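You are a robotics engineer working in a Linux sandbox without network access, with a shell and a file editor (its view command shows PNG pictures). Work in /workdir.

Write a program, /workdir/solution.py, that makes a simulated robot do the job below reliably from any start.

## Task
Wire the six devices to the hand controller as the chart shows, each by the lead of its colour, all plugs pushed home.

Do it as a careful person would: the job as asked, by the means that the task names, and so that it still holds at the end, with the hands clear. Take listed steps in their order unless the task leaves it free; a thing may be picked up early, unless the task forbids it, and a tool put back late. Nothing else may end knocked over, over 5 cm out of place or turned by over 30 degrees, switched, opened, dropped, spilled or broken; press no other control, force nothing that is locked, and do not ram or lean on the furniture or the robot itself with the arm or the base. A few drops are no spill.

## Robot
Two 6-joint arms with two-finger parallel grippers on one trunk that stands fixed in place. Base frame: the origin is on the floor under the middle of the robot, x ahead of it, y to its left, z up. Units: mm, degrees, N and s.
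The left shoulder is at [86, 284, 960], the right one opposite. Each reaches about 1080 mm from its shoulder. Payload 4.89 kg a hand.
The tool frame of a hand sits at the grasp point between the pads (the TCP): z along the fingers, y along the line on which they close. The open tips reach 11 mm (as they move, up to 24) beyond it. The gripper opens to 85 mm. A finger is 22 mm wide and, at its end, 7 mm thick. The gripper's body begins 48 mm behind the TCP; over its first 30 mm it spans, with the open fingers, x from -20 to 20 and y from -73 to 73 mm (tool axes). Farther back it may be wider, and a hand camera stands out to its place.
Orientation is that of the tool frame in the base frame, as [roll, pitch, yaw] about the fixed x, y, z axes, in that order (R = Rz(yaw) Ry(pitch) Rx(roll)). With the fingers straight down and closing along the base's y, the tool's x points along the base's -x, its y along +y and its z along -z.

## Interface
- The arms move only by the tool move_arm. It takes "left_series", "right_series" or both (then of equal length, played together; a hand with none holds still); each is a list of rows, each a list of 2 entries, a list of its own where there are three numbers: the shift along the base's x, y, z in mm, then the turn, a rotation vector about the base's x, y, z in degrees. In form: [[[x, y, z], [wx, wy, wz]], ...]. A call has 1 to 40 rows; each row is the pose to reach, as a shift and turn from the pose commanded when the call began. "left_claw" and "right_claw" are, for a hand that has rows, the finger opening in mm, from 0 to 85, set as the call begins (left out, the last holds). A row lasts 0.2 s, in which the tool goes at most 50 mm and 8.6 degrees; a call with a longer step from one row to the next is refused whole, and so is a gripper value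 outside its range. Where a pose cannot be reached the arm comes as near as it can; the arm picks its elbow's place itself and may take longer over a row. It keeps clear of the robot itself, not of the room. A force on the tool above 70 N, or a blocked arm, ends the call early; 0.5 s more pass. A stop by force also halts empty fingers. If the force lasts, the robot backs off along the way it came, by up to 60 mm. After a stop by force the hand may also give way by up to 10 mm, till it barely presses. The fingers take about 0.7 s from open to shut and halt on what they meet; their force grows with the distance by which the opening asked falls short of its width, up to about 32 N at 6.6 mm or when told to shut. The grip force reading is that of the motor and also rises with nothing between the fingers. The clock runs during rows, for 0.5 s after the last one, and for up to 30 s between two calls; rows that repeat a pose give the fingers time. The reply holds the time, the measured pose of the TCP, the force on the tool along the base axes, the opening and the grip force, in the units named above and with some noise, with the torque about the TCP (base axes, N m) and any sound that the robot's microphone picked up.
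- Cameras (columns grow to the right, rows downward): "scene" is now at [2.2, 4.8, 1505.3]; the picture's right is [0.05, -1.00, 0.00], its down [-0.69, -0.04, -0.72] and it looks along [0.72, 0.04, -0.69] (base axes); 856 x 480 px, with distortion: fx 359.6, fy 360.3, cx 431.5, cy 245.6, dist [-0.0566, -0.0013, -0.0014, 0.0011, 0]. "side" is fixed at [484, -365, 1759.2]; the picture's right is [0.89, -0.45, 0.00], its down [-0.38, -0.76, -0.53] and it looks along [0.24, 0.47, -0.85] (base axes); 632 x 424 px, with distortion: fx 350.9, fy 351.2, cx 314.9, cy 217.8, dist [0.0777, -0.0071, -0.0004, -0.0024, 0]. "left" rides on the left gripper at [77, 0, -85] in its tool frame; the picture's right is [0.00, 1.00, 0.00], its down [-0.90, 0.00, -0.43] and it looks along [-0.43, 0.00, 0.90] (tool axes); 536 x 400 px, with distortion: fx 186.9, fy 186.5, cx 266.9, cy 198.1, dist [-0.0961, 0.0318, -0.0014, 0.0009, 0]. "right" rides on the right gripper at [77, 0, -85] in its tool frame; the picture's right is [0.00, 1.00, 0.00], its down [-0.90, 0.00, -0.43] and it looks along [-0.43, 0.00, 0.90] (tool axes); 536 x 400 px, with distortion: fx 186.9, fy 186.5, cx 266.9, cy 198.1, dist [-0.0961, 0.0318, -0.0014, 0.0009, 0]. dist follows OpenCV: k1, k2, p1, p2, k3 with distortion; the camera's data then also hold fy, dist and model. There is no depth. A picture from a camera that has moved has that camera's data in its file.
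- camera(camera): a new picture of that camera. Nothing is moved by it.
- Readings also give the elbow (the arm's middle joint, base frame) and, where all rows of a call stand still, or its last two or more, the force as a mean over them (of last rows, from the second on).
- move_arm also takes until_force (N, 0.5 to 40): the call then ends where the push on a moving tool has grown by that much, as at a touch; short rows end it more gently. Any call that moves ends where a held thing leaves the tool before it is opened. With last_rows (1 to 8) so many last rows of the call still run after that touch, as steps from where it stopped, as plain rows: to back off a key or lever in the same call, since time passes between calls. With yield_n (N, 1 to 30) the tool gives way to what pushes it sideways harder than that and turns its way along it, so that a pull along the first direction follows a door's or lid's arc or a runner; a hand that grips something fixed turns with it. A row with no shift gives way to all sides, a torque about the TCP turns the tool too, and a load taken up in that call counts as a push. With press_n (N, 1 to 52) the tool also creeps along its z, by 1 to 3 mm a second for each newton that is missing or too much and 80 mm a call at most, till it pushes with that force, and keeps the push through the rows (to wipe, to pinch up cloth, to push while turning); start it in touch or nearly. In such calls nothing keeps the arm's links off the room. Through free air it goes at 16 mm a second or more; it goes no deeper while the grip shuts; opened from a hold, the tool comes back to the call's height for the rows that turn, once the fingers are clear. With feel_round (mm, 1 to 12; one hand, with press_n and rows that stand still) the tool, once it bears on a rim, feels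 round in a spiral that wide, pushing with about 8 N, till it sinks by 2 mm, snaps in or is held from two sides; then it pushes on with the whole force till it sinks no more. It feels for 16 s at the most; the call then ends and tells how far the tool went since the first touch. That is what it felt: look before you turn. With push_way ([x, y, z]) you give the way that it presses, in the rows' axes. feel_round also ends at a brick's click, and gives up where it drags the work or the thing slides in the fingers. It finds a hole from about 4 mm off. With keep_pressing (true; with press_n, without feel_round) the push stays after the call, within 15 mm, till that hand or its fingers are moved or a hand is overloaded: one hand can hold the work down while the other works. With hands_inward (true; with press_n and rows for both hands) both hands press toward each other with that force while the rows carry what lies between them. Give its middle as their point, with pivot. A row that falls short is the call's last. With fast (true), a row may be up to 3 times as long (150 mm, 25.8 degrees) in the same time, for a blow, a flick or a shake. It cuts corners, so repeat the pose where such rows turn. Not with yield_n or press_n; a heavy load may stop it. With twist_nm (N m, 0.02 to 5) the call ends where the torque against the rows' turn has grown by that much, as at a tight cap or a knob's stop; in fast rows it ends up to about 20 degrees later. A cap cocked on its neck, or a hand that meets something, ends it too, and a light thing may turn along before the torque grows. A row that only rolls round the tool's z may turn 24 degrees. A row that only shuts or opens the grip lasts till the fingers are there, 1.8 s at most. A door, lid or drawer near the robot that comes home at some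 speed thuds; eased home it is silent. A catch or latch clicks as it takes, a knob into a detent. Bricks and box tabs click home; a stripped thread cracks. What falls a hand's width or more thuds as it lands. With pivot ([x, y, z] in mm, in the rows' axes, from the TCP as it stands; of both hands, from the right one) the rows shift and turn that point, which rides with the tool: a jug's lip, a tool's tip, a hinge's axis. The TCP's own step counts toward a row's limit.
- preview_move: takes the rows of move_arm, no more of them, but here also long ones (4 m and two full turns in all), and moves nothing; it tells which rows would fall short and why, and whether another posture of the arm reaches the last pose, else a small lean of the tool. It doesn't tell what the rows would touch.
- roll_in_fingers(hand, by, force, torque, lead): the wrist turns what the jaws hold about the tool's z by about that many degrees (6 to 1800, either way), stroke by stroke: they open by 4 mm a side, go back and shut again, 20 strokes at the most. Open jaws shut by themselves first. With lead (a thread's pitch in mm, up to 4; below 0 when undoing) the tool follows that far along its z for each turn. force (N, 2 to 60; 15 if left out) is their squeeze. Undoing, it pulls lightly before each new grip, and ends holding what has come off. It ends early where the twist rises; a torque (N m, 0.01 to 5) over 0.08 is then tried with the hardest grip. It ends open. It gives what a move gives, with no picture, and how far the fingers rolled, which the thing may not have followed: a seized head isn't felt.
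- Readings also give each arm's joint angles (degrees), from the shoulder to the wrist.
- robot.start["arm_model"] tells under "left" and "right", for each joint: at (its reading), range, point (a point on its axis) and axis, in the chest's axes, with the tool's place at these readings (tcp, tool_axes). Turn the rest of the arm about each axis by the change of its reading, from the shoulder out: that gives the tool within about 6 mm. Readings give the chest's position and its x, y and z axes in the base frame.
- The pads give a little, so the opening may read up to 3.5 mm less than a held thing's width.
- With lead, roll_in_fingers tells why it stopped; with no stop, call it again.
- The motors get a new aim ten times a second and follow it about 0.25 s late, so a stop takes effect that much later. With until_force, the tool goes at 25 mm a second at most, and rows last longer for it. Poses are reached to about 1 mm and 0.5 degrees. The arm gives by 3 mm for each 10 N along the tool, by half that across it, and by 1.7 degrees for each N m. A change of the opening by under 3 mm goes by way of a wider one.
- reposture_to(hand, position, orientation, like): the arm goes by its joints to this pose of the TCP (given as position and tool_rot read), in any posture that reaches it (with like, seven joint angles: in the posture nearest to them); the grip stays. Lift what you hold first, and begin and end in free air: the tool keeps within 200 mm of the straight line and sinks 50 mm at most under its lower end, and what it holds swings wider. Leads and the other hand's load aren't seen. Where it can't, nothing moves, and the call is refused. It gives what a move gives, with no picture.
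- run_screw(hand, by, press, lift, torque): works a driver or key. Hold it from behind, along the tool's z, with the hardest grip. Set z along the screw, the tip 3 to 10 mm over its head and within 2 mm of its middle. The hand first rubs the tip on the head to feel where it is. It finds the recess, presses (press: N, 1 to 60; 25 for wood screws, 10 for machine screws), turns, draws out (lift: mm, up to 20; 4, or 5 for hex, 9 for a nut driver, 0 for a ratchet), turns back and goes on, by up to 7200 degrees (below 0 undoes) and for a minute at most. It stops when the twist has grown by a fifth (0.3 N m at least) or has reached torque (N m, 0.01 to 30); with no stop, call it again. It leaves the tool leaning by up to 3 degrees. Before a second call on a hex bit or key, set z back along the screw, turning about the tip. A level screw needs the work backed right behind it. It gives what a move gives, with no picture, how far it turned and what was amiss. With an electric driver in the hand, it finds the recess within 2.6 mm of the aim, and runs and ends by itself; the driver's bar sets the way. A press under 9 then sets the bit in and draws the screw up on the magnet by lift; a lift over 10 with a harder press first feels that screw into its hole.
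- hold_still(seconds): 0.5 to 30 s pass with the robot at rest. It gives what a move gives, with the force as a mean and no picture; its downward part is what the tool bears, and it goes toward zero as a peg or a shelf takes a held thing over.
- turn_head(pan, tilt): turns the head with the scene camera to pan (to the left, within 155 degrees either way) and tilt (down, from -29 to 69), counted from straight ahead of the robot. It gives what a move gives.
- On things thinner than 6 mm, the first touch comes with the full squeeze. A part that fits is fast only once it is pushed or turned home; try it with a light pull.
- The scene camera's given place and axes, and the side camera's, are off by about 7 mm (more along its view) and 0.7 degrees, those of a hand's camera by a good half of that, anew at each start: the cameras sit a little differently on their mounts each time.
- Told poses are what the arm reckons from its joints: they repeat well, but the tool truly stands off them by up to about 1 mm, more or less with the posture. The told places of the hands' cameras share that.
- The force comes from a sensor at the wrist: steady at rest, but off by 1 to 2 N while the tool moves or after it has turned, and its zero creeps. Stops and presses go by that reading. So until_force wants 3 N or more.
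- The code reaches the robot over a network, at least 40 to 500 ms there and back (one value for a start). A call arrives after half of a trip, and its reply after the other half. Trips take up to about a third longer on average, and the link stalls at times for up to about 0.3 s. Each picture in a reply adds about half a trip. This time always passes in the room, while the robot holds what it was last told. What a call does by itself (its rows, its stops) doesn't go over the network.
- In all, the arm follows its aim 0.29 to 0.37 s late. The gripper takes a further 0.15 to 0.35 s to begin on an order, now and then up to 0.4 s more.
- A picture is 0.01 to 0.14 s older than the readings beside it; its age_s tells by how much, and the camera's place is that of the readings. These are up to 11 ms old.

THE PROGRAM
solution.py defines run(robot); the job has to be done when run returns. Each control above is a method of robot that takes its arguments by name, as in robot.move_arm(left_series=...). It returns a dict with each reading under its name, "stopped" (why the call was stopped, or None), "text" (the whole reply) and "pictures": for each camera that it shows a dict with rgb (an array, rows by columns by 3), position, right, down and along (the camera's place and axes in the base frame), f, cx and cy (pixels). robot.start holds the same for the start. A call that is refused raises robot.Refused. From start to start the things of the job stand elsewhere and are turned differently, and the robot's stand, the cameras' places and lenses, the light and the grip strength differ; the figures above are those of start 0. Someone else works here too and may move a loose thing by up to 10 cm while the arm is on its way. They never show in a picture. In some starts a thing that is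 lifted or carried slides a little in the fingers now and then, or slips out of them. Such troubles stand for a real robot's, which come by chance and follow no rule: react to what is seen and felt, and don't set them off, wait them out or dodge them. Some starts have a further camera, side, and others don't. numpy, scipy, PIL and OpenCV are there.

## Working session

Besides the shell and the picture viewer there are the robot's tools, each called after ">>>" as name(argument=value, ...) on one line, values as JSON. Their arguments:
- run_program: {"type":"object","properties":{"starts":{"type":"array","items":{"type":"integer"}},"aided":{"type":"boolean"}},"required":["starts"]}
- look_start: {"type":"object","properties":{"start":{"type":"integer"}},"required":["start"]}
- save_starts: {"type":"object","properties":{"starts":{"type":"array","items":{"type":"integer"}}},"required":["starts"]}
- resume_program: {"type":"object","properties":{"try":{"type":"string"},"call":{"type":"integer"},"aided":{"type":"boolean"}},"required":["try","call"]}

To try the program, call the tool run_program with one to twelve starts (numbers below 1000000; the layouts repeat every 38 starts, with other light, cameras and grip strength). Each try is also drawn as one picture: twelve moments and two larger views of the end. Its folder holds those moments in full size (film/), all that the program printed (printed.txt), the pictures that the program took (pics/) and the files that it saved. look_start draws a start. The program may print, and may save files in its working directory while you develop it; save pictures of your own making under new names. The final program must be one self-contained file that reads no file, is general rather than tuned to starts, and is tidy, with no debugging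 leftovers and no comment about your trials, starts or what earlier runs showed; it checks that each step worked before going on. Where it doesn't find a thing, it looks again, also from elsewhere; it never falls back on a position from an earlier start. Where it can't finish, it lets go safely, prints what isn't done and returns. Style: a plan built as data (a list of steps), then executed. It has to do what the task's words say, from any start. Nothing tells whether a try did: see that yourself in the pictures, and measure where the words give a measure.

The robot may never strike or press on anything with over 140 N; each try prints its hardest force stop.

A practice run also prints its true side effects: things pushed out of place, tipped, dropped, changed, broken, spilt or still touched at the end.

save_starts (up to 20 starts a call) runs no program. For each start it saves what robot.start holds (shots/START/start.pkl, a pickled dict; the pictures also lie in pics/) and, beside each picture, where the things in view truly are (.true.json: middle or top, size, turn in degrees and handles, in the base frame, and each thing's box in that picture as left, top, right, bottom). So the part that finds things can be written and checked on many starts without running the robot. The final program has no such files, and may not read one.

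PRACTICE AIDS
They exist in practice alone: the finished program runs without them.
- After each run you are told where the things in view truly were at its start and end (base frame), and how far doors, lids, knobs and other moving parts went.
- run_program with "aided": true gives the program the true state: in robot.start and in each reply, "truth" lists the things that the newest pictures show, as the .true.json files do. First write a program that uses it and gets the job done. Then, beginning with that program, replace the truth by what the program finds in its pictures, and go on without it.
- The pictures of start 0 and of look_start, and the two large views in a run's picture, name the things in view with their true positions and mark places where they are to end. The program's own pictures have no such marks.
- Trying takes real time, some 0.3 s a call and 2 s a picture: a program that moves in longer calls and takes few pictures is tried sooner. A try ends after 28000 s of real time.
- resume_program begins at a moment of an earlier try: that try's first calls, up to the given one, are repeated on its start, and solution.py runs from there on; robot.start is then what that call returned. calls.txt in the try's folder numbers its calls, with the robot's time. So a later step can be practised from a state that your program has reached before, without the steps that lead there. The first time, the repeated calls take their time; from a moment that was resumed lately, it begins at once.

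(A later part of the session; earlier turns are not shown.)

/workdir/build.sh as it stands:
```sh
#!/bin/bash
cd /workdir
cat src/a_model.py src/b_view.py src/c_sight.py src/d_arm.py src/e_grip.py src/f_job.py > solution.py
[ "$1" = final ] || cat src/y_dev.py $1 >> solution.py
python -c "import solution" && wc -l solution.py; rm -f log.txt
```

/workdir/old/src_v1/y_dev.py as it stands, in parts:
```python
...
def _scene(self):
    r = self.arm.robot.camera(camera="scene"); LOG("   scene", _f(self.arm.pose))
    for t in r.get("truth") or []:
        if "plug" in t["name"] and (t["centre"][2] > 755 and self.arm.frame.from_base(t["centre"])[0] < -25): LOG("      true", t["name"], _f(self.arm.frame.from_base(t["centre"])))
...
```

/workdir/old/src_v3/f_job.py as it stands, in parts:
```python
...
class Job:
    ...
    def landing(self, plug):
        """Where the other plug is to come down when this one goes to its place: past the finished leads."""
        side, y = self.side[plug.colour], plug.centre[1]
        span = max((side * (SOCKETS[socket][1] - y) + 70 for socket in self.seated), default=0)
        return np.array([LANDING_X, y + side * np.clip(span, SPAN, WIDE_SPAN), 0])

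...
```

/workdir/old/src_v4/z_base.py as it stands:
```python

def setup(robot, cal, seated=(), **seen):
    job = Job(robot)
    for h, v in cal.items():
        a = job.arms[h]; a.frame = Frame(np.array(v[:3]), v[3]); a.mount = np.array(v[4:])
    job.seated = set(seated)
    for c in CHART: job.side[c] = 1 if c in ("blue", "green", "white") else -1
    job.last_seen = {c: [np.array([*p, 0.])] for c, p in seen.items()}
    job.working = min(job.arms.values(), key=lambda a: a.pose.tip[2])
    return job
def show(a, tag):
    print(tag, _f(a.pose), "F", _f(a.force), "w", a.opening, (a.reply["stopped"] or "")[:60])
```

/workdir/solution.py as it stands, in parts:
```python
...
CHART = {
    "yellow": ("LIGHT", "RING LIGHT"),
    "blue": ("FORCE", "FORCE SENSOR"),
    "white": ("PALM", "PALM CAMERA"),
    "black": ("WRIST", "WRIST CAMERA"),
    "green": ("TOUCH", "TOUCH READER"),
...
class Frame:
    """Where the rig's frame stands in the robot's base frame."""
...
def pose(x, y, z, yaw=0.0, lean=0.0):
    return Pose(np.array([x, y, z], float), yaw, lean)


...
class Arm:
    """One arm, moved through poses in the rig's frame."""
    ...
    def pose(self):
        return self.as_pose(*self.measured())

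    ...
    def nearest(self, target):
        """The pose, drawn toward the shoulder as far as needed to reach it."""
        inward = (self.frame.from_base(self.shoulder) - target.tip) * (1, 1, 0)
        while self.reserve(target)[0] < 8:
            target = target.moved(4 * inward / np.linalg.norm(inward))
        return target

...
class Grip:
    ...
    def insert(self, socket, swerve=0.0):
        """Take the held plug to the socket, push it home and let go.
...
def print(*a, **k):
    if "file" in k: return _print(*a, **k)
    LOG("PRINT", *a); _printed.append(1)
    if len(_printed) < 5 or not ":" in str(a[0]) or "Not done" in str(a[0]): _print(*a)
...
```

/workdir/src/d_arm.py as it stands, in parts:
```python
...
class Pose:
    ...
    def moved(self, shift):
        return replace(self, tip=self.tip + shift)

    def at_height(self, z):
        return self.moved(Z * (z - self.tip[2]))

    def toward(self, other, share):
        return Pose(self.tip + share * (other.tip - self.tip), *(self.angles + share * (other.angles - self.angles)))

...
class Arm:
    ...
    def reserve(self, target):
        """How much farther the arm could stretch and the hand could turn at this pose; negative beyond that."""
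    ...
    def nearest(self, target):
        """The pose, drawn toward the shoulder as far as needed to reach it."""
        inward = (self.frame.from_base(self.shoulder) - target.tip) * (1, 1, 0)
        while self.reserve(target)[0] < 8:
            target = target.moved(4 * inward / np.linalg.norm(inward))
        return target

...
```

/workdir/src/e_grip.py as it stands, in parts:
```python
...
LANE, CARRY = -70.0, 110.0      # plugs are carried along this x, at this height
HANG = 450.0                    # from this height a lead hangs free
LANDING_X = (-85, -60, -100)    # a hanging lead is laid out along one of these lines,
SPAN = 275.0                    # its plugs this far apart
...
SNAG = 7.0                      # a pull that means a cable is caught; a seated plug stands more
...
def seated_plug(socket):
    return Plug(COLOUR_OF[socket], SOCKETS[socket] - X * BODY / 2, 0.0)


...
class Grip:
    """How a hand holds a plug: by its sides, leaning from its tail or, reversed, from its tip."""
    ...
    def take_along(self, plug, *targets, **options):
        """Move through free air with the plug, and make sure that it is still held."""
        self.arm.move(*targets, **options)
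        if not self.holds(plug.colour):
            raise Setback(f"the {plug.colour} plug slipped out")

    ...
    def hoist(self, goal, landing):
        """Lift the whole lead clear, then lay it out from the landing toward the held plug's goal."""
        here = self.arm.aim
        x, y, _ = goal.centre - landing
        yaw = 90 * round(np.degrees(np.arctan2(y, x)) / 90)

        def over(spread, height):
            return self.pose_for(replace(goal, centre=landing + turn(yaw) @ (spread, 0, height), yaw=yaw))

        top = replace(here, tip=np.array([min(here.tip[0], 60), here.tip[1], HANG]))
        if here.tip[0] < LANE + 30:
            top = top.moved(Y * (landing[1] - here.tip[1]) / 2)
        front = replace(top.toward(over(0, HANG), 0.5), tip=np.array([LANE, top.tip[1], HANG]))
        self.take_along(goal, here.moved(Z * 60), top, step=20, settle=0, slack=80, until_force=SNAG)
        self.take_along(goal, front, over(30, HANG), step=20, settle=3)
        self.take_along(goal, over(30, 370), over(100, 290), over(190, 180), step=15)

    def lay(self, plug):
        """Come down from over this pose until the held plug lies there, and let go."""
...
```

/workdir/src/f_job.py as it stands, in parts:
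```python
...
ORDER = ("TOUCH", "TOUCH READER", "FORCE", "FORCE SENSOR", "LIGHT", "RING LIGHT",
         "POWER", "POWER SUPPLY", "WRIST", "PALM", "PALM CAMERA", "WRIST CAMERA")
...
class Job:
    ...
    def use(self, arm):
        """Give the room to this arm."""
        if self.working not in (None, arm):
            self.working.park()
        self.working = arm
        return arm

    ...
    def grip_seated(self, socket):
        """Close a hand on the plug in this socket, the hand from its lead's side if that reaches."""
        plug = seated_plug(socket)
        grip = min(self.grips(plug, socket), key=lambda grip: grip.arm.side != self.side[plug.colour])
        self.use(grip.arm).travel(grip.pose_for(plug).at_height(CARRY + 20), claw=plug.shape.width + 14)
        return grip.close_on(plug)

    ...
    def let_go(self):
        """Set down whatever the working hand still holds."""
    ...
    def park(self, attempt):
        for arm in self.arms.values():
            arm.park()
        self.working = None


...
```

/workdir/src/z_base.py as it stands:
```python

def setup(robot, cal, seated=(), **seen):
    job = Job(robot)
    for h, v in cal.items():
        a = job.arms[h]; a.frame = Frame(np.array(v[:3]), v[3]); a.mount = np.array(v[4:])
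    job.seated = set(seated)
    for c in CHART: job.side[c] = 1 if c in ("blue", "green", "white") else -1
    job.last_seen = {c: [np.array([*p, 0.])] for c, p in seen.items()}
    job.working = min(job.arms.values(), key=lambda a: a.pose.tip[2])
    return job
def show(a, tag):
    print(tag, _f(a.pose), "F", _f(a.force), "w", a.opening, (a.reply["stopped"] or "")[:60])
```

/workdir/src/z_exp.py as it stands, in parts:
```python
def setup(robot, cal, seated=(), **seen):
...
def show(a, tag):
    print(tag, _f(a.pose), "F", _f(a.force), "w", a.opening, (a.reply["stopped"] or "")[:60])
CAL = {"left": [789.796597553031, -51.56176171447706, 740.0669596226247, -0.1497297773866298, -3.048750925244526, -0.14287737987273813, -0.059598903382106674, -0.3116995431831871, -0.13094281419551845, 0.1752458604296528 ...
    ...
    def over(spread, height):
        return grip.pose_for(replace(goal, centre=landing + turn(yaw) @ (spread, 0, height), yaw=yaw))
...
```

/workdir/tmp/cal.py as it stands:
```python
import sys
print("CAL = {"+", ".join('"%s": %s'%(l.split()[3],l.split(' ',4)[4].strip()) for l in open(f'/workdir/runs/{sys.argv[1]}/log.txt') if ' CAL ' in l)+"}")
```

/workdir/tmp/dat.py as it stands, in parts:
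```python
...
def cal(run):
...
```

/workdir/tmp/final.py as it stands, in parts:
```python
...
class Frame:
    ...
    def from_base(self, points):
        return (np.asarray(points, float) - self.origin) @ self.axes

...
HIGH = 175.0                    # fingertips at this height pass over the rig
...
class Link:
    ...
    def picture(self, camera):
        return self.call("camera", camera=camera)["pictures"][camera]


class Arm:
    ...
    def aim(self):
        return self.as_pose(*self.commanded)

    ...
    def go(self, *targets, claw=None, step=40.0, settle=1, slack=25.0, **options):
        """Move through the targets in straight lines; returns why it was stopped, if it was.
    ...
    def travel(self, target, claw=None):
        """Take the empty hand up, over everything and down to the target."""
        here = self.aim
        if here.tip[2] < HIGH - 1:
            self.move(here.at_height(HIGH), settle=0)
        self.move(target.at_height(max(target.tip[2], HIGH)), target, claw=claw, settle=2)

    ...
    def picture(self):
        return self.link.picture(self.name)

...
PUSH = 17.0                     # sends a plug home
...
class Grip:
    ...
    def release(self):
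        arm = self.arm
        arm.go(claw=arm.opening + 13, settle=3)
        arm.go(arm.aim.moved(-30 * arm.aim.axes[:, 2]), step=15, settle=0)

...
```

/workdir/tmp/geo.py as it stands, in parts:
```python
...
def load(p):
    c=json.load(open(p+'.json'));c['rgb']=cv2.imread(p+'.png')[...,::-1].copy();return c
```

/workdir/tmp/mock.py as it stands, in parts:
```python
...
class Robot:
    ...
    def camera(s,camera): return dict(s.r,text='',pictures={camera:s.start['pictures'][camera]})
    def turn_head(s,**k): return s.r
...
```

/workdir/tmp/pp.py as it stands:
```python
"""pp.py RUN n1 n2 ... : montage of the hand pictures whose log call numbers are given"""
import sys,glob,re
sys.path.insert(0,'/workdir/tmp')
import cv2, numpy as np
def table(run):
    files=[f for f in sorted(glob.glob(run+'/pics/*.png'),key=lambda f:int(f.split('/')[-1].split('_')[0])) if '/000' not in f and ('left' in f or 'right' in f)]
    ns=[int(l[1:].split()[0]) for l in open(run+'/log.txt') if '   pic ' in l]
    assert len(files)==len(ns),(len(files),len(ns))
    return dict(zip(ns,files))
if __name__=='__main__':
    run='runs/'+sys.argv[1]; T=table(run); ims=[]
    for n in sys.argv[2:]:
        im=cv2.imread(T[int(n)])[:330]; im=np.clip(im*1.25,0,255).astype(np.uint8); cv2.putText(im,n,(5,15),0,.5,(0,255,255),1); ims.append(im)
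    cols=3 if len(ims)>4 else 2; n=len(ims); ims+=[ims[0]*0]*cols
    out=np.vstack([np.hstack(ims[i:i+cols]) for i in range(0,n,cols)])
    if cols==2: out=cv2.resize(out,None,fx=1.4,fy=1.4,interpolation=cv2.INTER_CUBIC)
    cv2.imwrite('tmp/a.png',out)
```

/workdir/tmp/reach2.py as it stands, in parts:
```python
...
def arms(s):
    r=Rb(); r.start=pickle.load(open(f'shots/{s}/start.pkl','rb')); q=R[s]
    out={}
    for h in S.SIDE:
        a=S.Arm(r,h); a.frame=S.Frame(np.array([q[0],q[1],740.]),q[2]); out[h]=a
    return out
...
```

View /workdir/tmp/a.png

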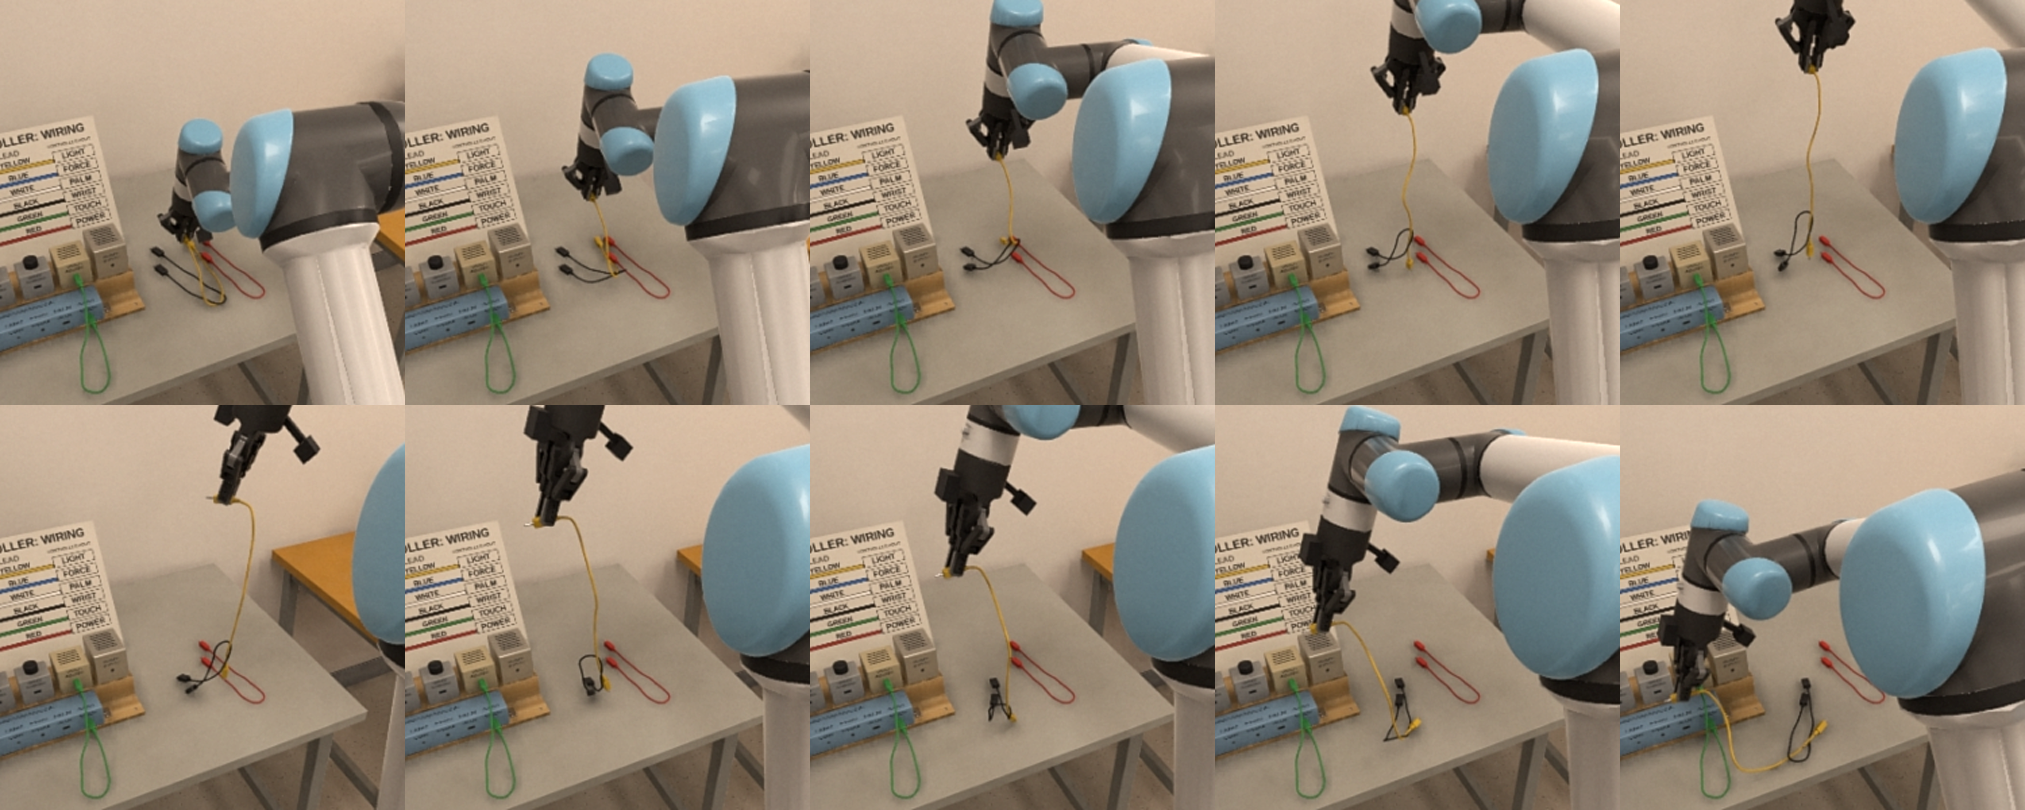

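```bash
cd /workdir && python - <<'EOF'
import sys; sys.path.insert(0,'tmp')
import numpy as np, pickle, glob
import solution as S
from dat import cal
st=pickle.load(open('shots/0/start.pkl','rb'))
class R: start=st
class L: robot=R
O=[]
for r in glob.glob('runs/020_*')+glob.glob('runs/016_*'):
    f=cal(r)['right'][0]; O.append((*f.origin[:2].round(),round(f.yaw,1)))
print(sorted(O))
for ox,oy in ((790,-50),(840,50)):
  a=S.Arm(L,'right'); a.frame=S.Frame(np.array([ox,oy,740.]),0)
  for z in (450,560,600,640):
    print(ox,z,[(yaw,lean,a.nearest(S.pose(60,-350,z,yaw,lean)).tip[:2].round().tolist()) for yaw,lean in ((0,20),(0,45),(0,60),(45,20),(90,20))])
EOF
```

```text
[(np.float64(788.0), np.float64(-1.0), -0.0), (np.float64(789.0), np.float64(-150.0), 0.0), (np.float64(789.0), np.float64(-101.0), -0.2), (np.float64(789.0), np.float64(-100.0), -0.1), (np.float64(789.0), np.float64(-100.0), -0.1), (np.float64(789.0), np.float64(-100.0), -0.1), (np.float64(789.0), np.float64(-100.0), -0.1), (np.float64(789.0), np.float64(-50.0), -0.1), (np.float64(789.0), np.float64(-49.0), -0.0), (np.float64(789.0), np.float64(-1.0), 0.1), (np.float64(789.0), np.float64(50.0), 0.1), (np.float64(790.0), np.float64(-51.0), -0.0), (np.float64(790.0), np.float64(-51.0), 0.1), (np.float64(790.0), np.float64(-50.0), -0.0), (np.float64(790.0), np.float64(-50.0), 0.0), (np.float64(790.0), np.float64(-49.0), 0.1), (np.float64(790.0), np.float64(-0.0), -0.1), (np.float64(790.0), np.float64(50.0), 0.0), (np.float64(839.0), np.float64(-101.0), 0.0), (np.float64(839.0), np.float64(-101.0), 0.2), (np.float64(839.0), np.float64(0.0), -0.0), (np.float64(839.0), np.float64(0.0), 0.1), (np.float64(840.0), np.float64(-1.0), 0.1), (np.float64(840.0), np.float64(0.0), -0.1)]
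790 450 [(0, 20, [60.0, -350.0]), (0, 45, [60.0, -350.0]), (0, 60, [60.0, -350.0]), (45, 20, [60.0, -350.0]), (90, 20, [20.0, -351.0])]
790 560 [(0, 20, [52.0, -350.0]), (0, 45, [60.0, -350.0]), (0, 60, [60.0, -350.0]), (45, 20, [16.0, -351.0]), (90, 20, [-80.0, -354.0])]
790 600 [(0, 20, [12.0, -351.0]), (0, 45, [60.0, -350.0]), (0, 60, [60.0, -350.0]), (45, 20, [-28.0, -352.0]), (90, 20, [-128.0, -355.0])]
790 640 [(0, 20, [-32.0, -352.0]), (0, 45, [60.0, -350.0]), (0, 60, [60.0, -350.0]), (45, 20, [-80.0, -354.0]), (90, 20, [-188.0, -356.0])]
840 450 [(0, 20, [60.0, -350.0]), (0, 45, [60.0, -350.0]), (0, 60, [60.0, -350.0]), (45, 20, [56.0, -351.0]), (90, 20, [-23.0, -362.0])]
840 560 [(0, 20, [-3.0, -359.0]), (0, 45, [60.0, -350.0]), (0, 60, [60.0, -350.0]), (45, 20, [-31.0, -363.0]), (90, 20, [-122.0, -376.0])]
840 600 [(0, 20, [-43.0, -365.0]), (0, 45, [60.0, -350.0]), (0, 60, [60.0, -350.0]), (45, 20, [-75.0, -369.0]), (90, 20, [-170.0, -383.0])]
840 640 [(0, 20, [-90.0, -371.0]), (0, 45, [60.0, -350.0]), (0, 60, [60.0, -350.0]), (45, 20, [-122.0, -376.0]), (90, 20, [-225.0, -391.0])]
```

```bash
cd /workdir && python - <<'EOF'
import re
p='src/e_grip.py'; s=open(p).read()
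s=s.replace('''HANG = 450.0                    # from this height a lead hangs free
''','''HANG = 450.0                    # from this height a lead hangs free,
PEAK = 610.0                    # and from this one it slips out of another lead's loop
''')
s=s.replace('''        top = replace(here, tip=np.array([min(here.tip[0], 60), here.tip[1], HANG]))
        if here.tip[0] < LANE + 30:
            top = top.moved(Y * (landing[1] - here.tip[1]) / 2)
        front = replace(top.toward(over(0, HANG), 0.5), tip=np.array([LANE, top.tip[1], HANG]))
        self.take_along(goal, here.moved(Z * 60), top, step=20, settle=0, slack=80, until_force=SNAG)
        self.take_along(goal, front, over(30, HANG), step=20, settle=3)
''','''        top = replace(here, tip=np.array([min(here.tip[0], 60), here.tip[1], HANG]))
        if here.tip[0] < LANE + 30:
            top = top.moved(Y * (landing[1] - here.tip[1]) / 2)
        peak = replace(top.at_height(PEAK), lean=35)
        front = replace(top.toward(over(0, HANG), 0.5), tip=np.array([LANE, top.tip[1], (HANG + PEAK) / 2]))
        self.take_along(goal, here.moved(Z * 60), top, step=20, settle=0, slack=80, until_force=SNAG)
        self.take_along(goal, peak, step=15, settle=3, slack=80)
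        self.take_along(goal, front, over(30, HANG), step=20, settle=3)
''')
open(p,'w').write(s)
p='src/d_arm.py'; s=open(p).read()
s=s.replace('''        """The pose, drawn toward the shoulder as far as needed to reach it."""
        inward = (self.frame.from_base(self.shoulder) - target.tip) * (1, 1, 0)
        while self.reserve(target)[0] < 8:
''','''        """The pose, drawn toward the shoulder as far as needed to reach it if it is above all sockets."""
        inward = (self.frame.from_base(self.shoulder) - target.tip) * (1, 1, 0)
        while target.tip[2] > 100 and self.reserve(target)[0] < 8:
''')
open(p,'w').write(s)
EOF
{ cat src/z_base.py; python tmp/cal.py 020_start25; cat <<'EOF'
def _run(robot):
    job = setup(robot, CAL, ORDER[:4])
    arm = job.arms["right"]; job.working = arm
    grip = Grip(arm, 20, False, 1.0); goal = seated_plug("LIGHT"); landing = np.array([-85, -252, 0.])
    robot.turn_head(pan=-25, tilt=35)
    ta = Grip.take_along
    def t2(self, *a, **k):
        ta(self, *a, **k); show(arm, ""); robot.camera(camera="scene")
    Grip.take_along = t2
    grip.hoist(goal, landing)
EOF
} > src/z_exp.py && ./build.sh src/z_exp.py
```

```text
1404 solution.py
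```

>>> resume_program(try="020_start25", call=137, aided=true)

```text
start 25: the program ran to its end; ended at 364 s after 11 calls; force stops 0; side effects: hc yellow lead a is still touched; picture: runs/022_start25/film.png
truly, at the start (base frame, mm): yellow lead middle [810.0, -431.0, 745.0]; yellow plug middle [900.0, -418.0, 746.0], turned -93.0 degrees; yellow plug middle [951.0, -454.0, 746.0], turned -90.0 degrees; blue lead middle [797.0, 232.0, 743.0]; blue plug middle [887.0, 227.0, 747.0], turned -81.0 degrees; blue plug middle [936.0, 269.0, 747.0], turned -81.0 degrees; white lead middle [666.0, 423.0, 742.0]; white plug middle [754.0, 416.0, 745.0], turned -82.0 degrees; white plug middle [804.0, 457.0, 745.0], turned -82.0 degrees; black lead middle [813.0, -404.0, 743.0]; black plug middle [885.0, -358.0, 745.0], turned -78.0 degrees; black plug middle [954.0, -374.0, 745.0], turned -71.0 degrees; green lead middle [763.0, 300.0, 742.0]; green plug middle [852.0, 316.0, 746.0], turned -67.0 degrees; green plug middle [889.0, 369.0, 746.0], turned -67.0 degrees; red lead middle [803.0, -501.0, 742.0]
truly, at the end (base frame, mm): yellow lead middle [692.0, -212.0, 803.0]; yellow plug middle [704.0, -110.0, 921.0], turned 0.0 degrees; yellow plug middle [709.0, -372.0, 746.0], turned -175.0 degrees; blue lead middle [720.0, 89.0, 770.0]; blue plug middle [841.0, 63.0, 825.0], turned -90.0 degrees; blue plug middle [776.0, 64.0, 772.0], turned -90.0 degrees; white lead middle [666.0, 423.0, 742.0]; white plug middle [754.0, 416.0, 745.0], turned -82.0 degrees; white plug middle [804.0, 457.0, 745.0], turned -82.0 degrees; black lead middle [683.0, -418.0, 742.0]; black plug middle [767.0, -402.0, 745.0], turned -93.0 degrees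; black plug middle [824.0, -411.0, 745.0], turned -84.0 degrees; green lead middle [703.0, -146.0, 774.0]; green plug middle [777.0, -165.0, 772.0], turned -90.0 degrees; green plug middle [841.0, -164.0, 825.0], turned -90.0 degrees; red lead middle [803.0, -501.0, 742.0]
 <[59.4, -366.7, 450.4] y-3 l20> F [-0.0, 0.3, -0.8] w 11.9 
 <[59.4, -366.4, 610.1] y-3 l35> F [0.1, 1.3, -0.3] w 11.9 
 <[-84.5, -223.2, 449.1] y90 l20> F [0.7, 4.2, -1.9] w 11.9 
 <[-85.5, -62.5, 179.0] y90 l20> F [1.2, 4.2, -1.9] w 11.9 
clock 363.2 calls 11
```

```bash
cd /workdir && python - <<'EOF'
import glob,cv2,numpy as np
fs=sorted(glob.glob('runs/022_start25/pics/*_scene.png'),key=lambda f:int(f.split('/')[-1].split('_')[0]))
ims=[cv2.resize(cv2.imread(f)[0:390,280:580],None,fx=1.3,fy=1.3,interpolation=cv2.INTER_CUBIC) for f in fs if '/000' not in f][:4]
cv2.imwrite('tmp/a.png',np.clip(np.hstack(ims)*1.3,0,255).astype(np.uint8))
EOF
```

```text
(no output)
```

View /workdir/tmp/a.png

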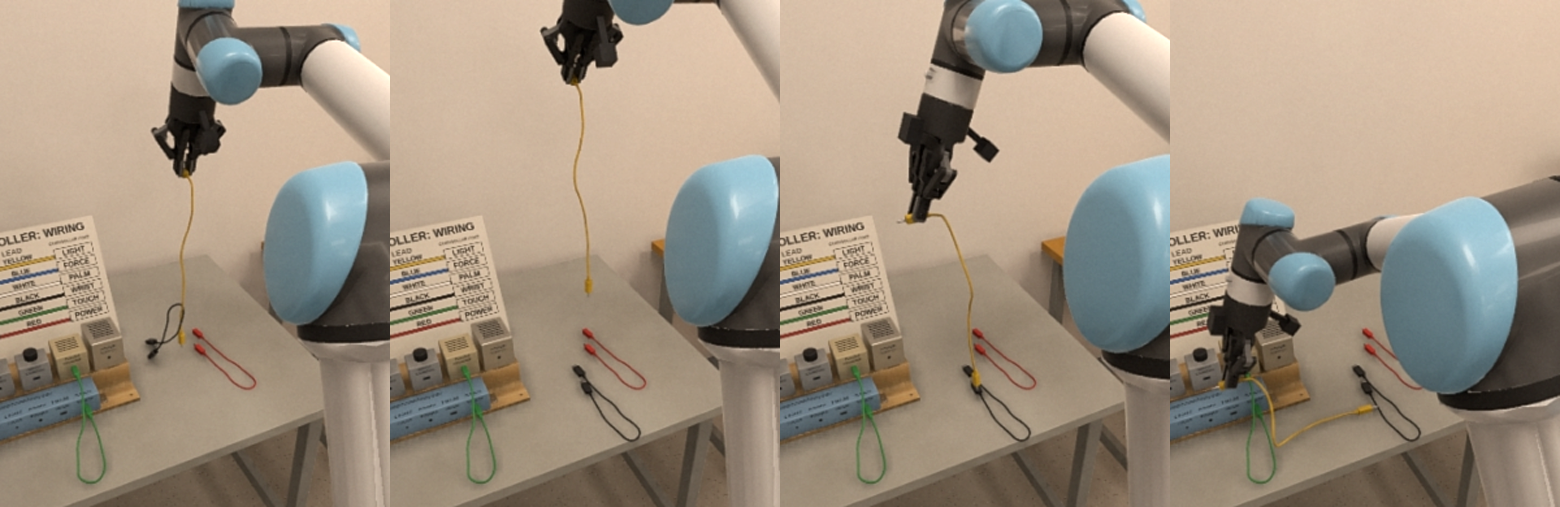

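```bash
cd /workdir && cat runs/022_start25/log.txt | cut -c1-200; grep -n "pic " runs/020_start31/log.txt | tail -3 | cut -c1-90;  grep -n "pic " runs/020_start25/log.txt | tail -6 | cut -c1-90; python - <<'EOF'
import sys; sys.path.insert(0,'tmp')
import cv2,numpy as np
from pp import table
T=table('runs/020_start31'); ns=sorted(T)[-3:]
ims=[cv2.resize(cv2.imread(T[n])[40:300,90:450],None,fx=1.8,fy=1.8,interpolation=cv2.INTER_CUBIC) for n in ns]
cv2.imwrite('tmp/a.png',np.clip(np.hstack(ims)*1.25,0,255).astype(np.uint8))
EOF
```

```text
[001 328] > hoist <right l20 c1.0> <yellow [-15.0, 23.0, 32.0] y0 s0.00> [-85.0, -252.0, 0.0]
[002 347] PRINT  <[59.4, -366.7, 450.4] y-3 l20> F [-0.0, 0.3, -0.8] w 11.9 
[004 351] PRINT  <[59.4, -366.4, 610.1] y-3 l35> F [0.1, 1.3, -0.3] w 11.9 
[006 356] PRINT  <[-84.5, -223.2, 449.1] y90 l20> F [0.7, 4.2, -1.9] w 11.9 
[009 363] PRINT  <[-85.5, -62.5, 179.0] y90 l20> F [1.2, 4.2, -1.9] w 11.9 
[011 363] PRINT clock 363.2 calls 11
298:[307 769]    pic left <[-10.0, 129.8, 140.5] y0 l30> w 85.2
300:[311 778]    pic right <[-10.5, 0.1, 139.6] y-0 l30> w 85.2
302:[314 781]    pic right <[-8.9, -130.6, 140.3] y0 l30> w 85.2
707:[731 1777]    pic right <[110.3, -399.2, 174.4] y0 l15> w 85.3
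708:[733 1781]    pic right <[-39.8, -0.6, 175.2] y-0 l5> w 85.3
710:[736 1790]    pic left <[-40.0, 299.9, 174.7] y0 l5> w 85.3
711:[738 1793]    pic left <[109.7, 400.3, 175.3] y0 l15> w 85.3
712:[740 1796]    pic left <[-39.5, 479.6, 174.9] y0 l5> w 85.3
716:[743 1805]    pic right <[-121.9, -666.9, 64.8] y90 l20> w 31.3
```

View /workdir/tmp/a.png

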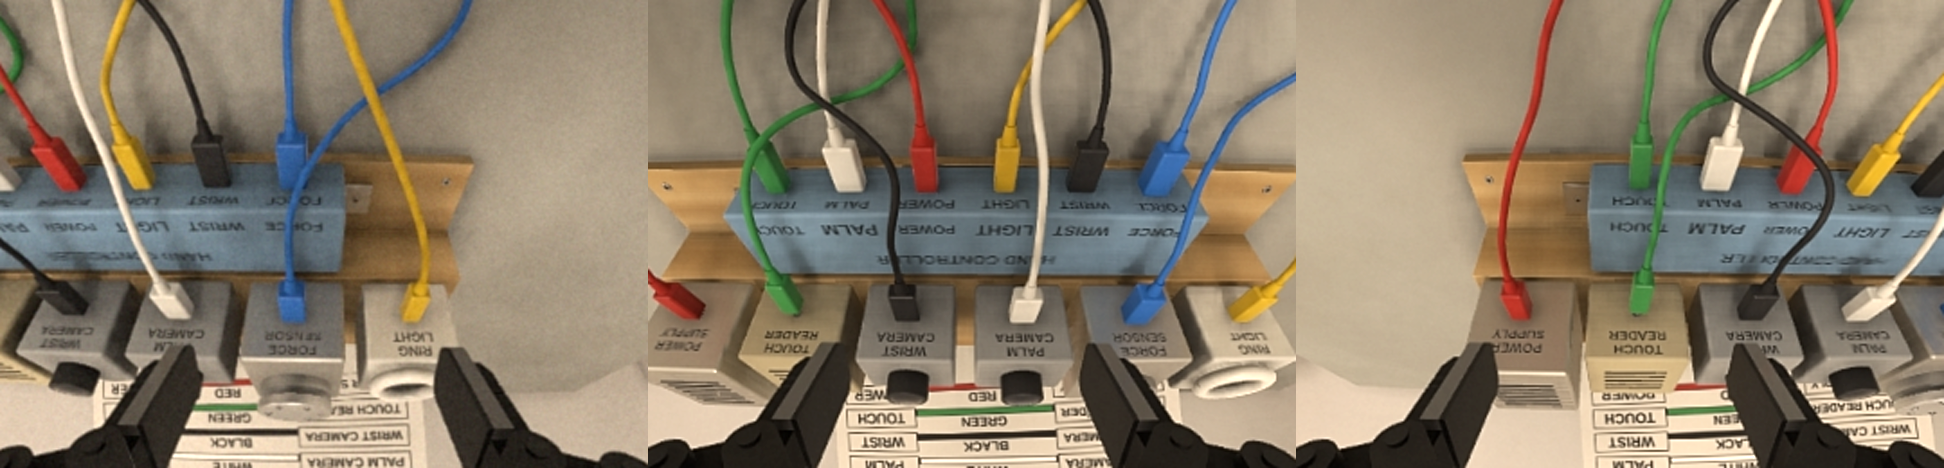

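```bash
cd /workdir && { cat src/z_base.py; python tmp/cal.py 020_start31; cat <<'EOF'
def _run(robot):
    job = setup(robot, CAL, ORDER)
    def tops():
        for y in (150, 50, -50, -150):
            arm = job.use(job.arms["left" if y > 0 else "right"])
            arm.travel(pose(105, y, HIGH, 0, 10), claw=85); arm.picture()
    tops()
    for s, d in (("FORCE", 5), ("FORCE SENSOR", 6), ("PALM", 5), ("PALM CAMERA", 6), ("WRIST", 5), ("WRIST CAMERA", 6), ("POWER", 6), ("LIGHT", 5)):
        try:
            g = job.grip_seated(s); g.arm.go(g.arm.aim.moved(-X * d), step=2, settle=5); g.release()
        except Setback as e:
            print(s, e); job.let_go()
    tops()
    for s in ("FORCE", "PALM CAMERA", "TOUCH READER"):
        g = job.grip_seated(s); g.arm.go(settle=3, press_n=PUSH, push_way=(g.arm.frame.axes @ X).tolist()); g.arm.go(settle=6, press_n=PUSH, push_way=(g.arm.frame.axes @ X).tolist()); g.release()
    tops()
    job.park(0)
EOF
} > src/z_exp.py && ./build.sh src/z_exp.py
```

```text
1411 solution.py
```

>>> resume_program(try="020_start31", call=314, aided=true)

```text
start 31: the program ran to its end; ended at 1043 s after 128 calls; force stops 0; side effects: none; picture: runs/023_start31/film.png
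truly, at the start (base frame, mm): yellow lead middle [601.0, -298.0, 740.0]; yellow plug middle [690.0, -279.0, 746.0], turned -91.0 degrees; yellow plug middle [744.0, -312.0, 746.0], turned -89.0 degrees; blue lead middle [689.0, 158.0, 743.0]; blue plug middle [773.0, 190.0, 747.0], turned -57.0 degrees; blue plug middle [800.0, 248.0, 747.0], turned -57.0 degrees; white lead middle [750.0, 381.0, 742.0]; white plug middle [837.0, 399.0, 745.0], turned -65.0 degrees; white plug middle [872.0, 453.0, 745.0], turned -65.0 degrees; black lead middle [763.0, -345.0, 742.0]; black plug middle [848.0, -320.0, 745.0], turned -85.0 degrees; black plug middle [904.0, -352.0, 745.0], turned -88.0 degrees; green lead middle [841.0, 214.0, 748.0]; green plug middle [933.0, 227.0, 746.0], turned -54.0 degrees; green plug middle [958.0, 287.0, 746.0], turned -54.0 degrees; red lead middle [823.0, -497.0, 742.0]
truly, at the end (base frame, mm): yellow lead middle [708.0, 65.0, 783.0]; yellow plug middle [775.0, -27.0, 772.0], turned -90.0 degrees; yellow plug middle [841.0, 140.0, 825.0], turned 104.0 degrees; blue lead middle [724.0, 91.0, 769.0]; blue plug middle [837.0, 64.0, 825.0], turned -90.0 degrees; blue plug middle [777.0, 65.0, 772.0], turned -90.0 degrees; white lead middle [701.0, -54.0, 772.0]; white plug middle [774.0, -119.0, 772.0], turned -91.0 degrees; white plug middle [838.0, -12.0, 824.0], turned -90.0 degrees; black lead middle [721.0, -70.0, 775.0]; black plug middle [835.0, -87.0, 823.0], turned -93.0 degrees; black plug middle [773.0, 19.0, 772.0], turned -89.0 degrees; green lead middle [725.0, -129.0, 765.0]; green plug middle [837.0, -164.0, 824.0], turned -90.0 degrees; green plug middle [777.0, -165.0, 772.0], turned -90.0 degrees; red lead middle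 [706.0, -166.0, 772.0]
clock 1042.8 calls 128
```

```bash
cd /workdir && grep -v "claw\|> close\|< close\|< grip" runs/023_start31/log.txt | cut -c1-170; python - <<'EOF'
import sys; sys.path.insert(0,'tmp')
import cv2,numpy as np,pickle
import solution as S
from pp import table
for n,h,p,o,T in pickle.load(open('runs/023_start31/data.pkl','rb')):
    print(n,h,[(s,round((pos-S.seated_plug(s).centre)[0],1)) for c,pos,yaw in T for s in S.CHART[c] if np.linalg.norm(pos-S.seated_plug(s).centre)<16])
T=table('runs/023_start31'); ns=sorted(T)[4:8]
ims=[cv2.resize(cv2.imread(T[n])[20:220,130:410],None,fx=2.8,fy=2.8,interpolation=cv2.INTER_CUBIC) for n in ns]
cv2.imwrite('tmp/a.png',np.clip(np.vstack([np.hstack(ims[:2]),np.hstack(ims[2:])])*1.25,0,255).astype(np.uint8))
EOF
```

```text
[004 790]    pic left <[104.8, 150.3, 174.7] y-0 l10> w 85.2
[006 792]    pic left <[101.4, 51.6, 175.1] y-0 l10> w 85.2
[009 800]    pic right <[104.5, -49.9, 174.5] y0 l10> w 85.2
[011 802]    pic right <[105.7, -150.4, 175.2] y0 l10> w 85.2
[011 802] > grip_seated  FORCE
[015 815]    go l <[-16.3, 115.3, 31.0] y-0 l20> F [-0.3, -0.0, 0.6] w 30.4 {'until_force': 7} 
[017 820]    go l <[-17.8, 115.4, 30.9] y-0 l21> F [9.1, -1.1, 0.1] w 16.0 {} 
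[019 824] > grip_seated  FORCE SENSOR
[023 831]    go l <[48.1, 114.0, 83.1] y-0 l20> F [-0.4, -0.0, 0.3] w 30.0 {'until_force': 7} 
[025 836]    go l <[44.8, 114.3, 83.1] y-0 l20> F [9.2, -1.0, 0.4] w 16.0 {} 
[027 839] > grip_seated  PALM
[031 848]    go l <[-16.3, -68.9, 32.4] y0 l20> F [0.0, -0.3, -0.1] w 31.2 {'until_force': 7} 
[033 852]    go l <[-17.2, -69.1, 32.2] y-0 l21> F [9.2, -1.8, -0.5] w 17.2 {} 
[035 856] > grip_seated  PALM CAMERA
[039 864]    go l <[47.4, 37.4, 85.3] y-0 l20> F [0.5, 0.6, 0.2] w 30.8 {'until_force': 7} 
[041 868]    go l <[45.5, 38.1, 85.3] y0 l21> F [8.9, -1.8, -0.1] w 16.8 {} 
[043 872] > grip_seated  WRIST
[048 886]    go r <[-15.3, 68.9, 32.3] y0 l20> F [0.1, 0.4, -0.1] w 30.8 {'until_force': 7} 
[050 890]    go r <[-17.3, 68.8, 32.3] y-0 l20> F [9.0, -0.4, -0.2] w 17.2 {} 
[052 894] > grip_seated  WRIST CAMERA
[056 902]    go r <[48.4, -38.4, 84.8] y-0 l20> F [-0.1, 0.1, -0.1] w 30.8 {'until_force': 7} 
[058 906]    go r <[45.1, -38.7, 84.6] y-0 l20> F [9.2, 0.5, -0.3] w 16.8 {} 
[060 910] > grip_seated  POWER
[064 918]    go r <[-16.1, -22.9, 30.6] y-0 l20> F [1.1, -0.0, 1.0] w 26.8 {'until_force': 7} 
[066 922]    go r <[-19.0, -23.5, 30.6] y-0 l20> F [10.7, -1.1, -0.1] w 12.8 {} 
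[068 926] > grip_seated  LIGHT
[072 934]    go r <[-16.3, 23.2, 31.7] y0 l20> F [-0.3, -0.1, -0.2] w 25.6 {'until_force': 7} 
[074 938]    go r <[-17.9, 22.9, 31.5] y-0 l20> F [9.5, -0.5, -0.1] w 12.0 {} 
[080 951]    pic left <[105.0, 150.2, 174.0] y0 l10> w 85.2
[083 954]    pic left <[101.4, 51.7, 175.4] y0 l10> w 85.2
[086 962]    pic right <[105.3, -50.3, 174.8] y-0 l10> w 84.8
[088 964]    pic right <[105.1, -150.2, 174.5] y-0 l10> w 84.8
[088 964] > grip_seated  FORCE
[092 977]    go l <[-16.2, 115.4, 29.6] y-0 l20> F [-0.3, 0.4, 0.6] w 30.0 {'until_force': 7} 
[094 981]    go l <[-14.7, 114.9, 29.8] y0 l19> F [-12.1, 0.8, 2.5] w 16.0 {'press_n': 17.0} 
[097 986] > grip_seated  PALM CAMERA
[101 994]    go l <[48.1, 38.4, 84.8] y-0 l20> F [-0.2, -0.4, 0.6] w 30.8 {'until_force': 7} 
[103 997]    go l <[50.1, 37.7, 85.3] y-0 l19> F [-11.4, 0.3, 2.2] w 16.8 {'press_n': 17.0} 
[106 1003] > grip_seated  TOUCH READER
[110 1011]    go l <[48.1, -114.1, 84.5] y-0 l20> F [-0.1, -0.1, -0.6] w 25.6 {'until_force': 7} 
[112 1014]    go l <[52.0, -114.0, 84.7] y-0 l19> F [-10.3, 2.2, 0.4] w 12.0 {'press_n': 17.0} 
[118 1024]    pic left <[110.6, 149.9, 174.2] y-0 l11> w 85.2
[120 1026]    pic left <[101.0, 52.1, 174.7] y0 l10> w 85.2
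[123 1035]    pic right <[104.7, -50.0, 175.0] y-0 l10> w 84.8
[125 1037]    pic right <[105.1, -150.3, 174.9] y-0 l10> w 84.8
[128 1043] PRINT clock 1042.8 calls 128
4 left [('LIGHT', np.float64(-0.4)), ('RING LIGHT', np.float64(3.3)), ('FORCE SENSOR', np.float64(-0.1)), ('FORCE', np.float64(-0.1)), ('PALM', np.float64(-0.8)), ('PALM CAMERA', np.float64(-1.0)), ('WRIST CAMERA', np.float64(-0.8)), ('WRIST', np.float64(0.0)), ('TOUCH READER', np.float64(-9.2)), ('TOUCH', np.float64(-0.2))]
6 left [('LIGHT', np.float64(-0.4)), ('RING LIGHT', np.float64(3.3)), ('FORCE SENSOR', np.float64(-0.1)), ('FORCE', np.float64(-0.1)), ('PALM', np.float64(-0.8)), ('PALM CAMERA', np.float64(-1.0)), ('WRIST CAMERA', np.float64(-0.8)), ('WRIST', np.float64(0.0)), ('TOUCH READER', np.float64(-9.2)), ('TOUCH', np.float64(-0.2))]
9 right [('LIGHT', np.float64(-0.2)), ('RING LIGHT', np.float64(3.8)), ('FORCE SENSOR', np.float64(0.3)), ('FORCE', np.float64(0.3)), ('PALM', np.float64(-0.8)), ('PALM CAMERA', np.float64(-0.7)), ('WRIST CAMERA', np.float64(-0.8)), ('WRIST', np.float64(0.3)), ('TOUCH READER', np.float64(-9.3)), ('TOUCH', np.float64(-0.3))]
11 right [('LIGHT', np.float64(-0.2)), ('RING LIGHT', np.float64(3.8)), ('FORCE SENSOR', np.float64(0.3)), ('FORCE', np.float64(0.3)), ('PALM', np.float64(-0.8)), ('PALM CAMERA', np.float64(-0.7)), ('WRIST CAMERA', np.float64(-0.8)), ('WRIST', np.float64(0.3)), ('TOUCH READER', np.float64(-9.3)), ('TOUCH', np.float64(-0.3))]
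80 left [('LIGHT', np.float64(-2.4)), ('RING LIGHT', np.float64(3.3)), ('FORCE SENSOR', np.float64(-4.1)), ('FORCE', np.float64(-2.1)), ('PALM', np.float64(-0.8)), ('PALM CAMERA', np.float64(-3.0)), ('WRIST CAMERA', np.float64(-3.9)), ('WRIST', np.float64(-2.0)), ('TOUCH READER', np.float64(-9.2)), ('TOUCH', np.float64(-0.2))]
83 left [('LIGHT', np.float64(-2.4)), ('RING LIGHT', np.float64(3.3)), ('FORCE SENSOR', np.float64(-4.1)), ('FORCE', np.float64(-2.1)), ('PALM', np.float64(-0.8)), ('PALM CAMERA', np.float64(-3.0)), ('WRIST CAMERA', np.float64(-3.9)), ('WRIST', np.float64(-2.0)), ('TOUCH READER', np.float64(-9.2)), ('TOUCH', np.float64(-0.2))]
86 right [('LIGHT', np.float64(-2.2)), ('RING LIGHT', np.float64(3.8)), ('FORCE SENSOR', np.float64(-3.7)), ('FORCE', np.float64(-1.7)), ('PALM', np.float64(-0.8)), ('PALM CAMERA', np.float64(-2.7)), ('WRIST CAMERA', np.float64(-3.8)), ('WRIST', np.float64(-1.7)), ('TOUCH READER', np.float64(-9.3)), ('TOUCH', np.float64(-0.3))]
88 right [('LIGHT', np.float64(-2.2)), ('RING LIGHT', np.float64(3.8)), ('FORCE SENSOR', np.float64(-3.7)), ('FORCE', np.float64(-1.7)), ('PALM', np.float64(-0.8)), ('PALM CAMERA', np.float64(-2.7)), ('WRIST CAMERA', np.float64(-3.8)), ('WRIST', np.float64(-1.7)), ('TOUCH READER', np.float64(-9.3)), ('TOUCH', np.float64(-0.3))]
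118 left [('LIGHT', np.float64(-2.4)), ('RING LIGHT', np.float64(3.3)), ('FORCE SENSOR', np.float64(-4.1)), ('FORCE', np.float64(-0.1)), ('PALM', np.float64(-0.8)), ('PALM CAMERA', np.float64(-1.0)), ('WRIST CAMERA', np.float64(-3.9)), ('WRIST', np.float64(-2.0)), ('TOUCH READER', np.float64(-4.2)), ('TOUCH', np.float64(-0.2))]
120 left [('LIGHT', np.float64(-2.4)), ('RING LIGHT', np.float64(3.3)), ('FORCE SENSOR', np.float64(-4.1)), ('FORCE', np.float64(-0.1)), ('PALM', np.float64(-0.8)), ('PALM CAMERA', np.float64(-1.0)), ('WRIST CAMERA', np.float64(-3.9)), ('WRIST', np.float64(-2.0)), ('TOUCH READER', np.float64(-4.2)), ('TOUCH', np.float64(-0.2))]
123 right [('LIGHT', np.float64(-2.2)), ('RING LIGHT', np.float64(3.8)), ('FORCE SENSOR', np.float64(-3.7)), ('FORCE', np.float64(0.3)), ('PALM', np.float64(-0.8)), ('PALM CAMERA', np.float64(-0.7)), ('WRIST CAMERA', np.float64(-3.8)), ('WRIST', np.float64(-1.7)), ('TOUCH READER', np.float64(-4.3)), ('TOUCH', np.float64(-0.3))]
125 right [('LIGHT', np.float64(-2.2)), ('RING LIGHT', np.float64(3.8)), ('FORCE SENSOR', np.float64(-3.7)), ('FORCE', np.float64(0.3)), ('PALM', np.float64(-0.8)), ('PALM CAMERA', np.float64(-0.7)), ('WRIST CAMERA', np.float64(-3.8)), ('WRIST', np.float64(-1.7)), ('TOUCH READER', np.float64(-4.3)), ('TOUCH', np.float64(-0.3))]Traceback (most recent call last):
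  File "<stdin>", line 7, in <module>
  File "/workdir/tmp/pp.py", line 8, in table
    assert len(files)==len(ns),(len(files),len(ns))
           ^^^^^^^^^^^^^^^^^^^
AssertionError: (13, 12)
```

View /workdir/tmp/a.png

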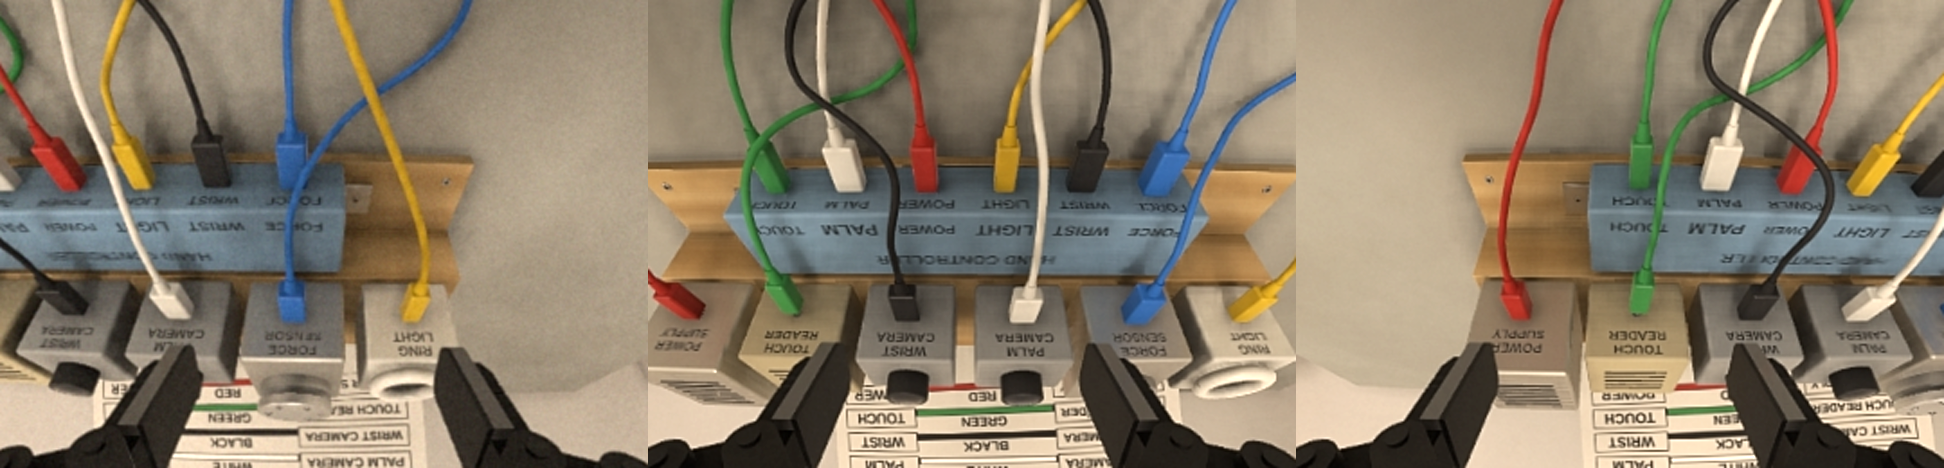

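```bash
cd /workdir && ls runs/023_start31/pics | grep png | tr '\n' ' '; python - <<'EOF'
import sys,glob; sys.path.insert(0,'tmp')
import cv2,numpy as np
fs=sorted([f for f in glob.glob('runs/023_start31/pics/*.png') if 'scene' not in f],key=lambda f:int(f.split('/')[-1].split('_')[0]))[-12:]
ims=[cv2.resize(cv2.imread(f)[0:200,130:410],None,fx=2.8,fy=2.8,interpolation=cv2.INTER_CUBIC) for f in fs[4:8]]
cv2.imwrite('tmp/a.png',np.clip(np.vstack([np.hstack(ims[:2]),np.hstack(ims[2:])])*1.25,0,255).astype(np.uint8))
EOF
```

```text
362_right.png 366_left.png 368_left.png 371_right.png 373_right.png 445_left.png 448_left.png 452_right.png 454_right.png 485_left.png 487_left.png 490_right.png 492_right.png 495_scene.png 
```

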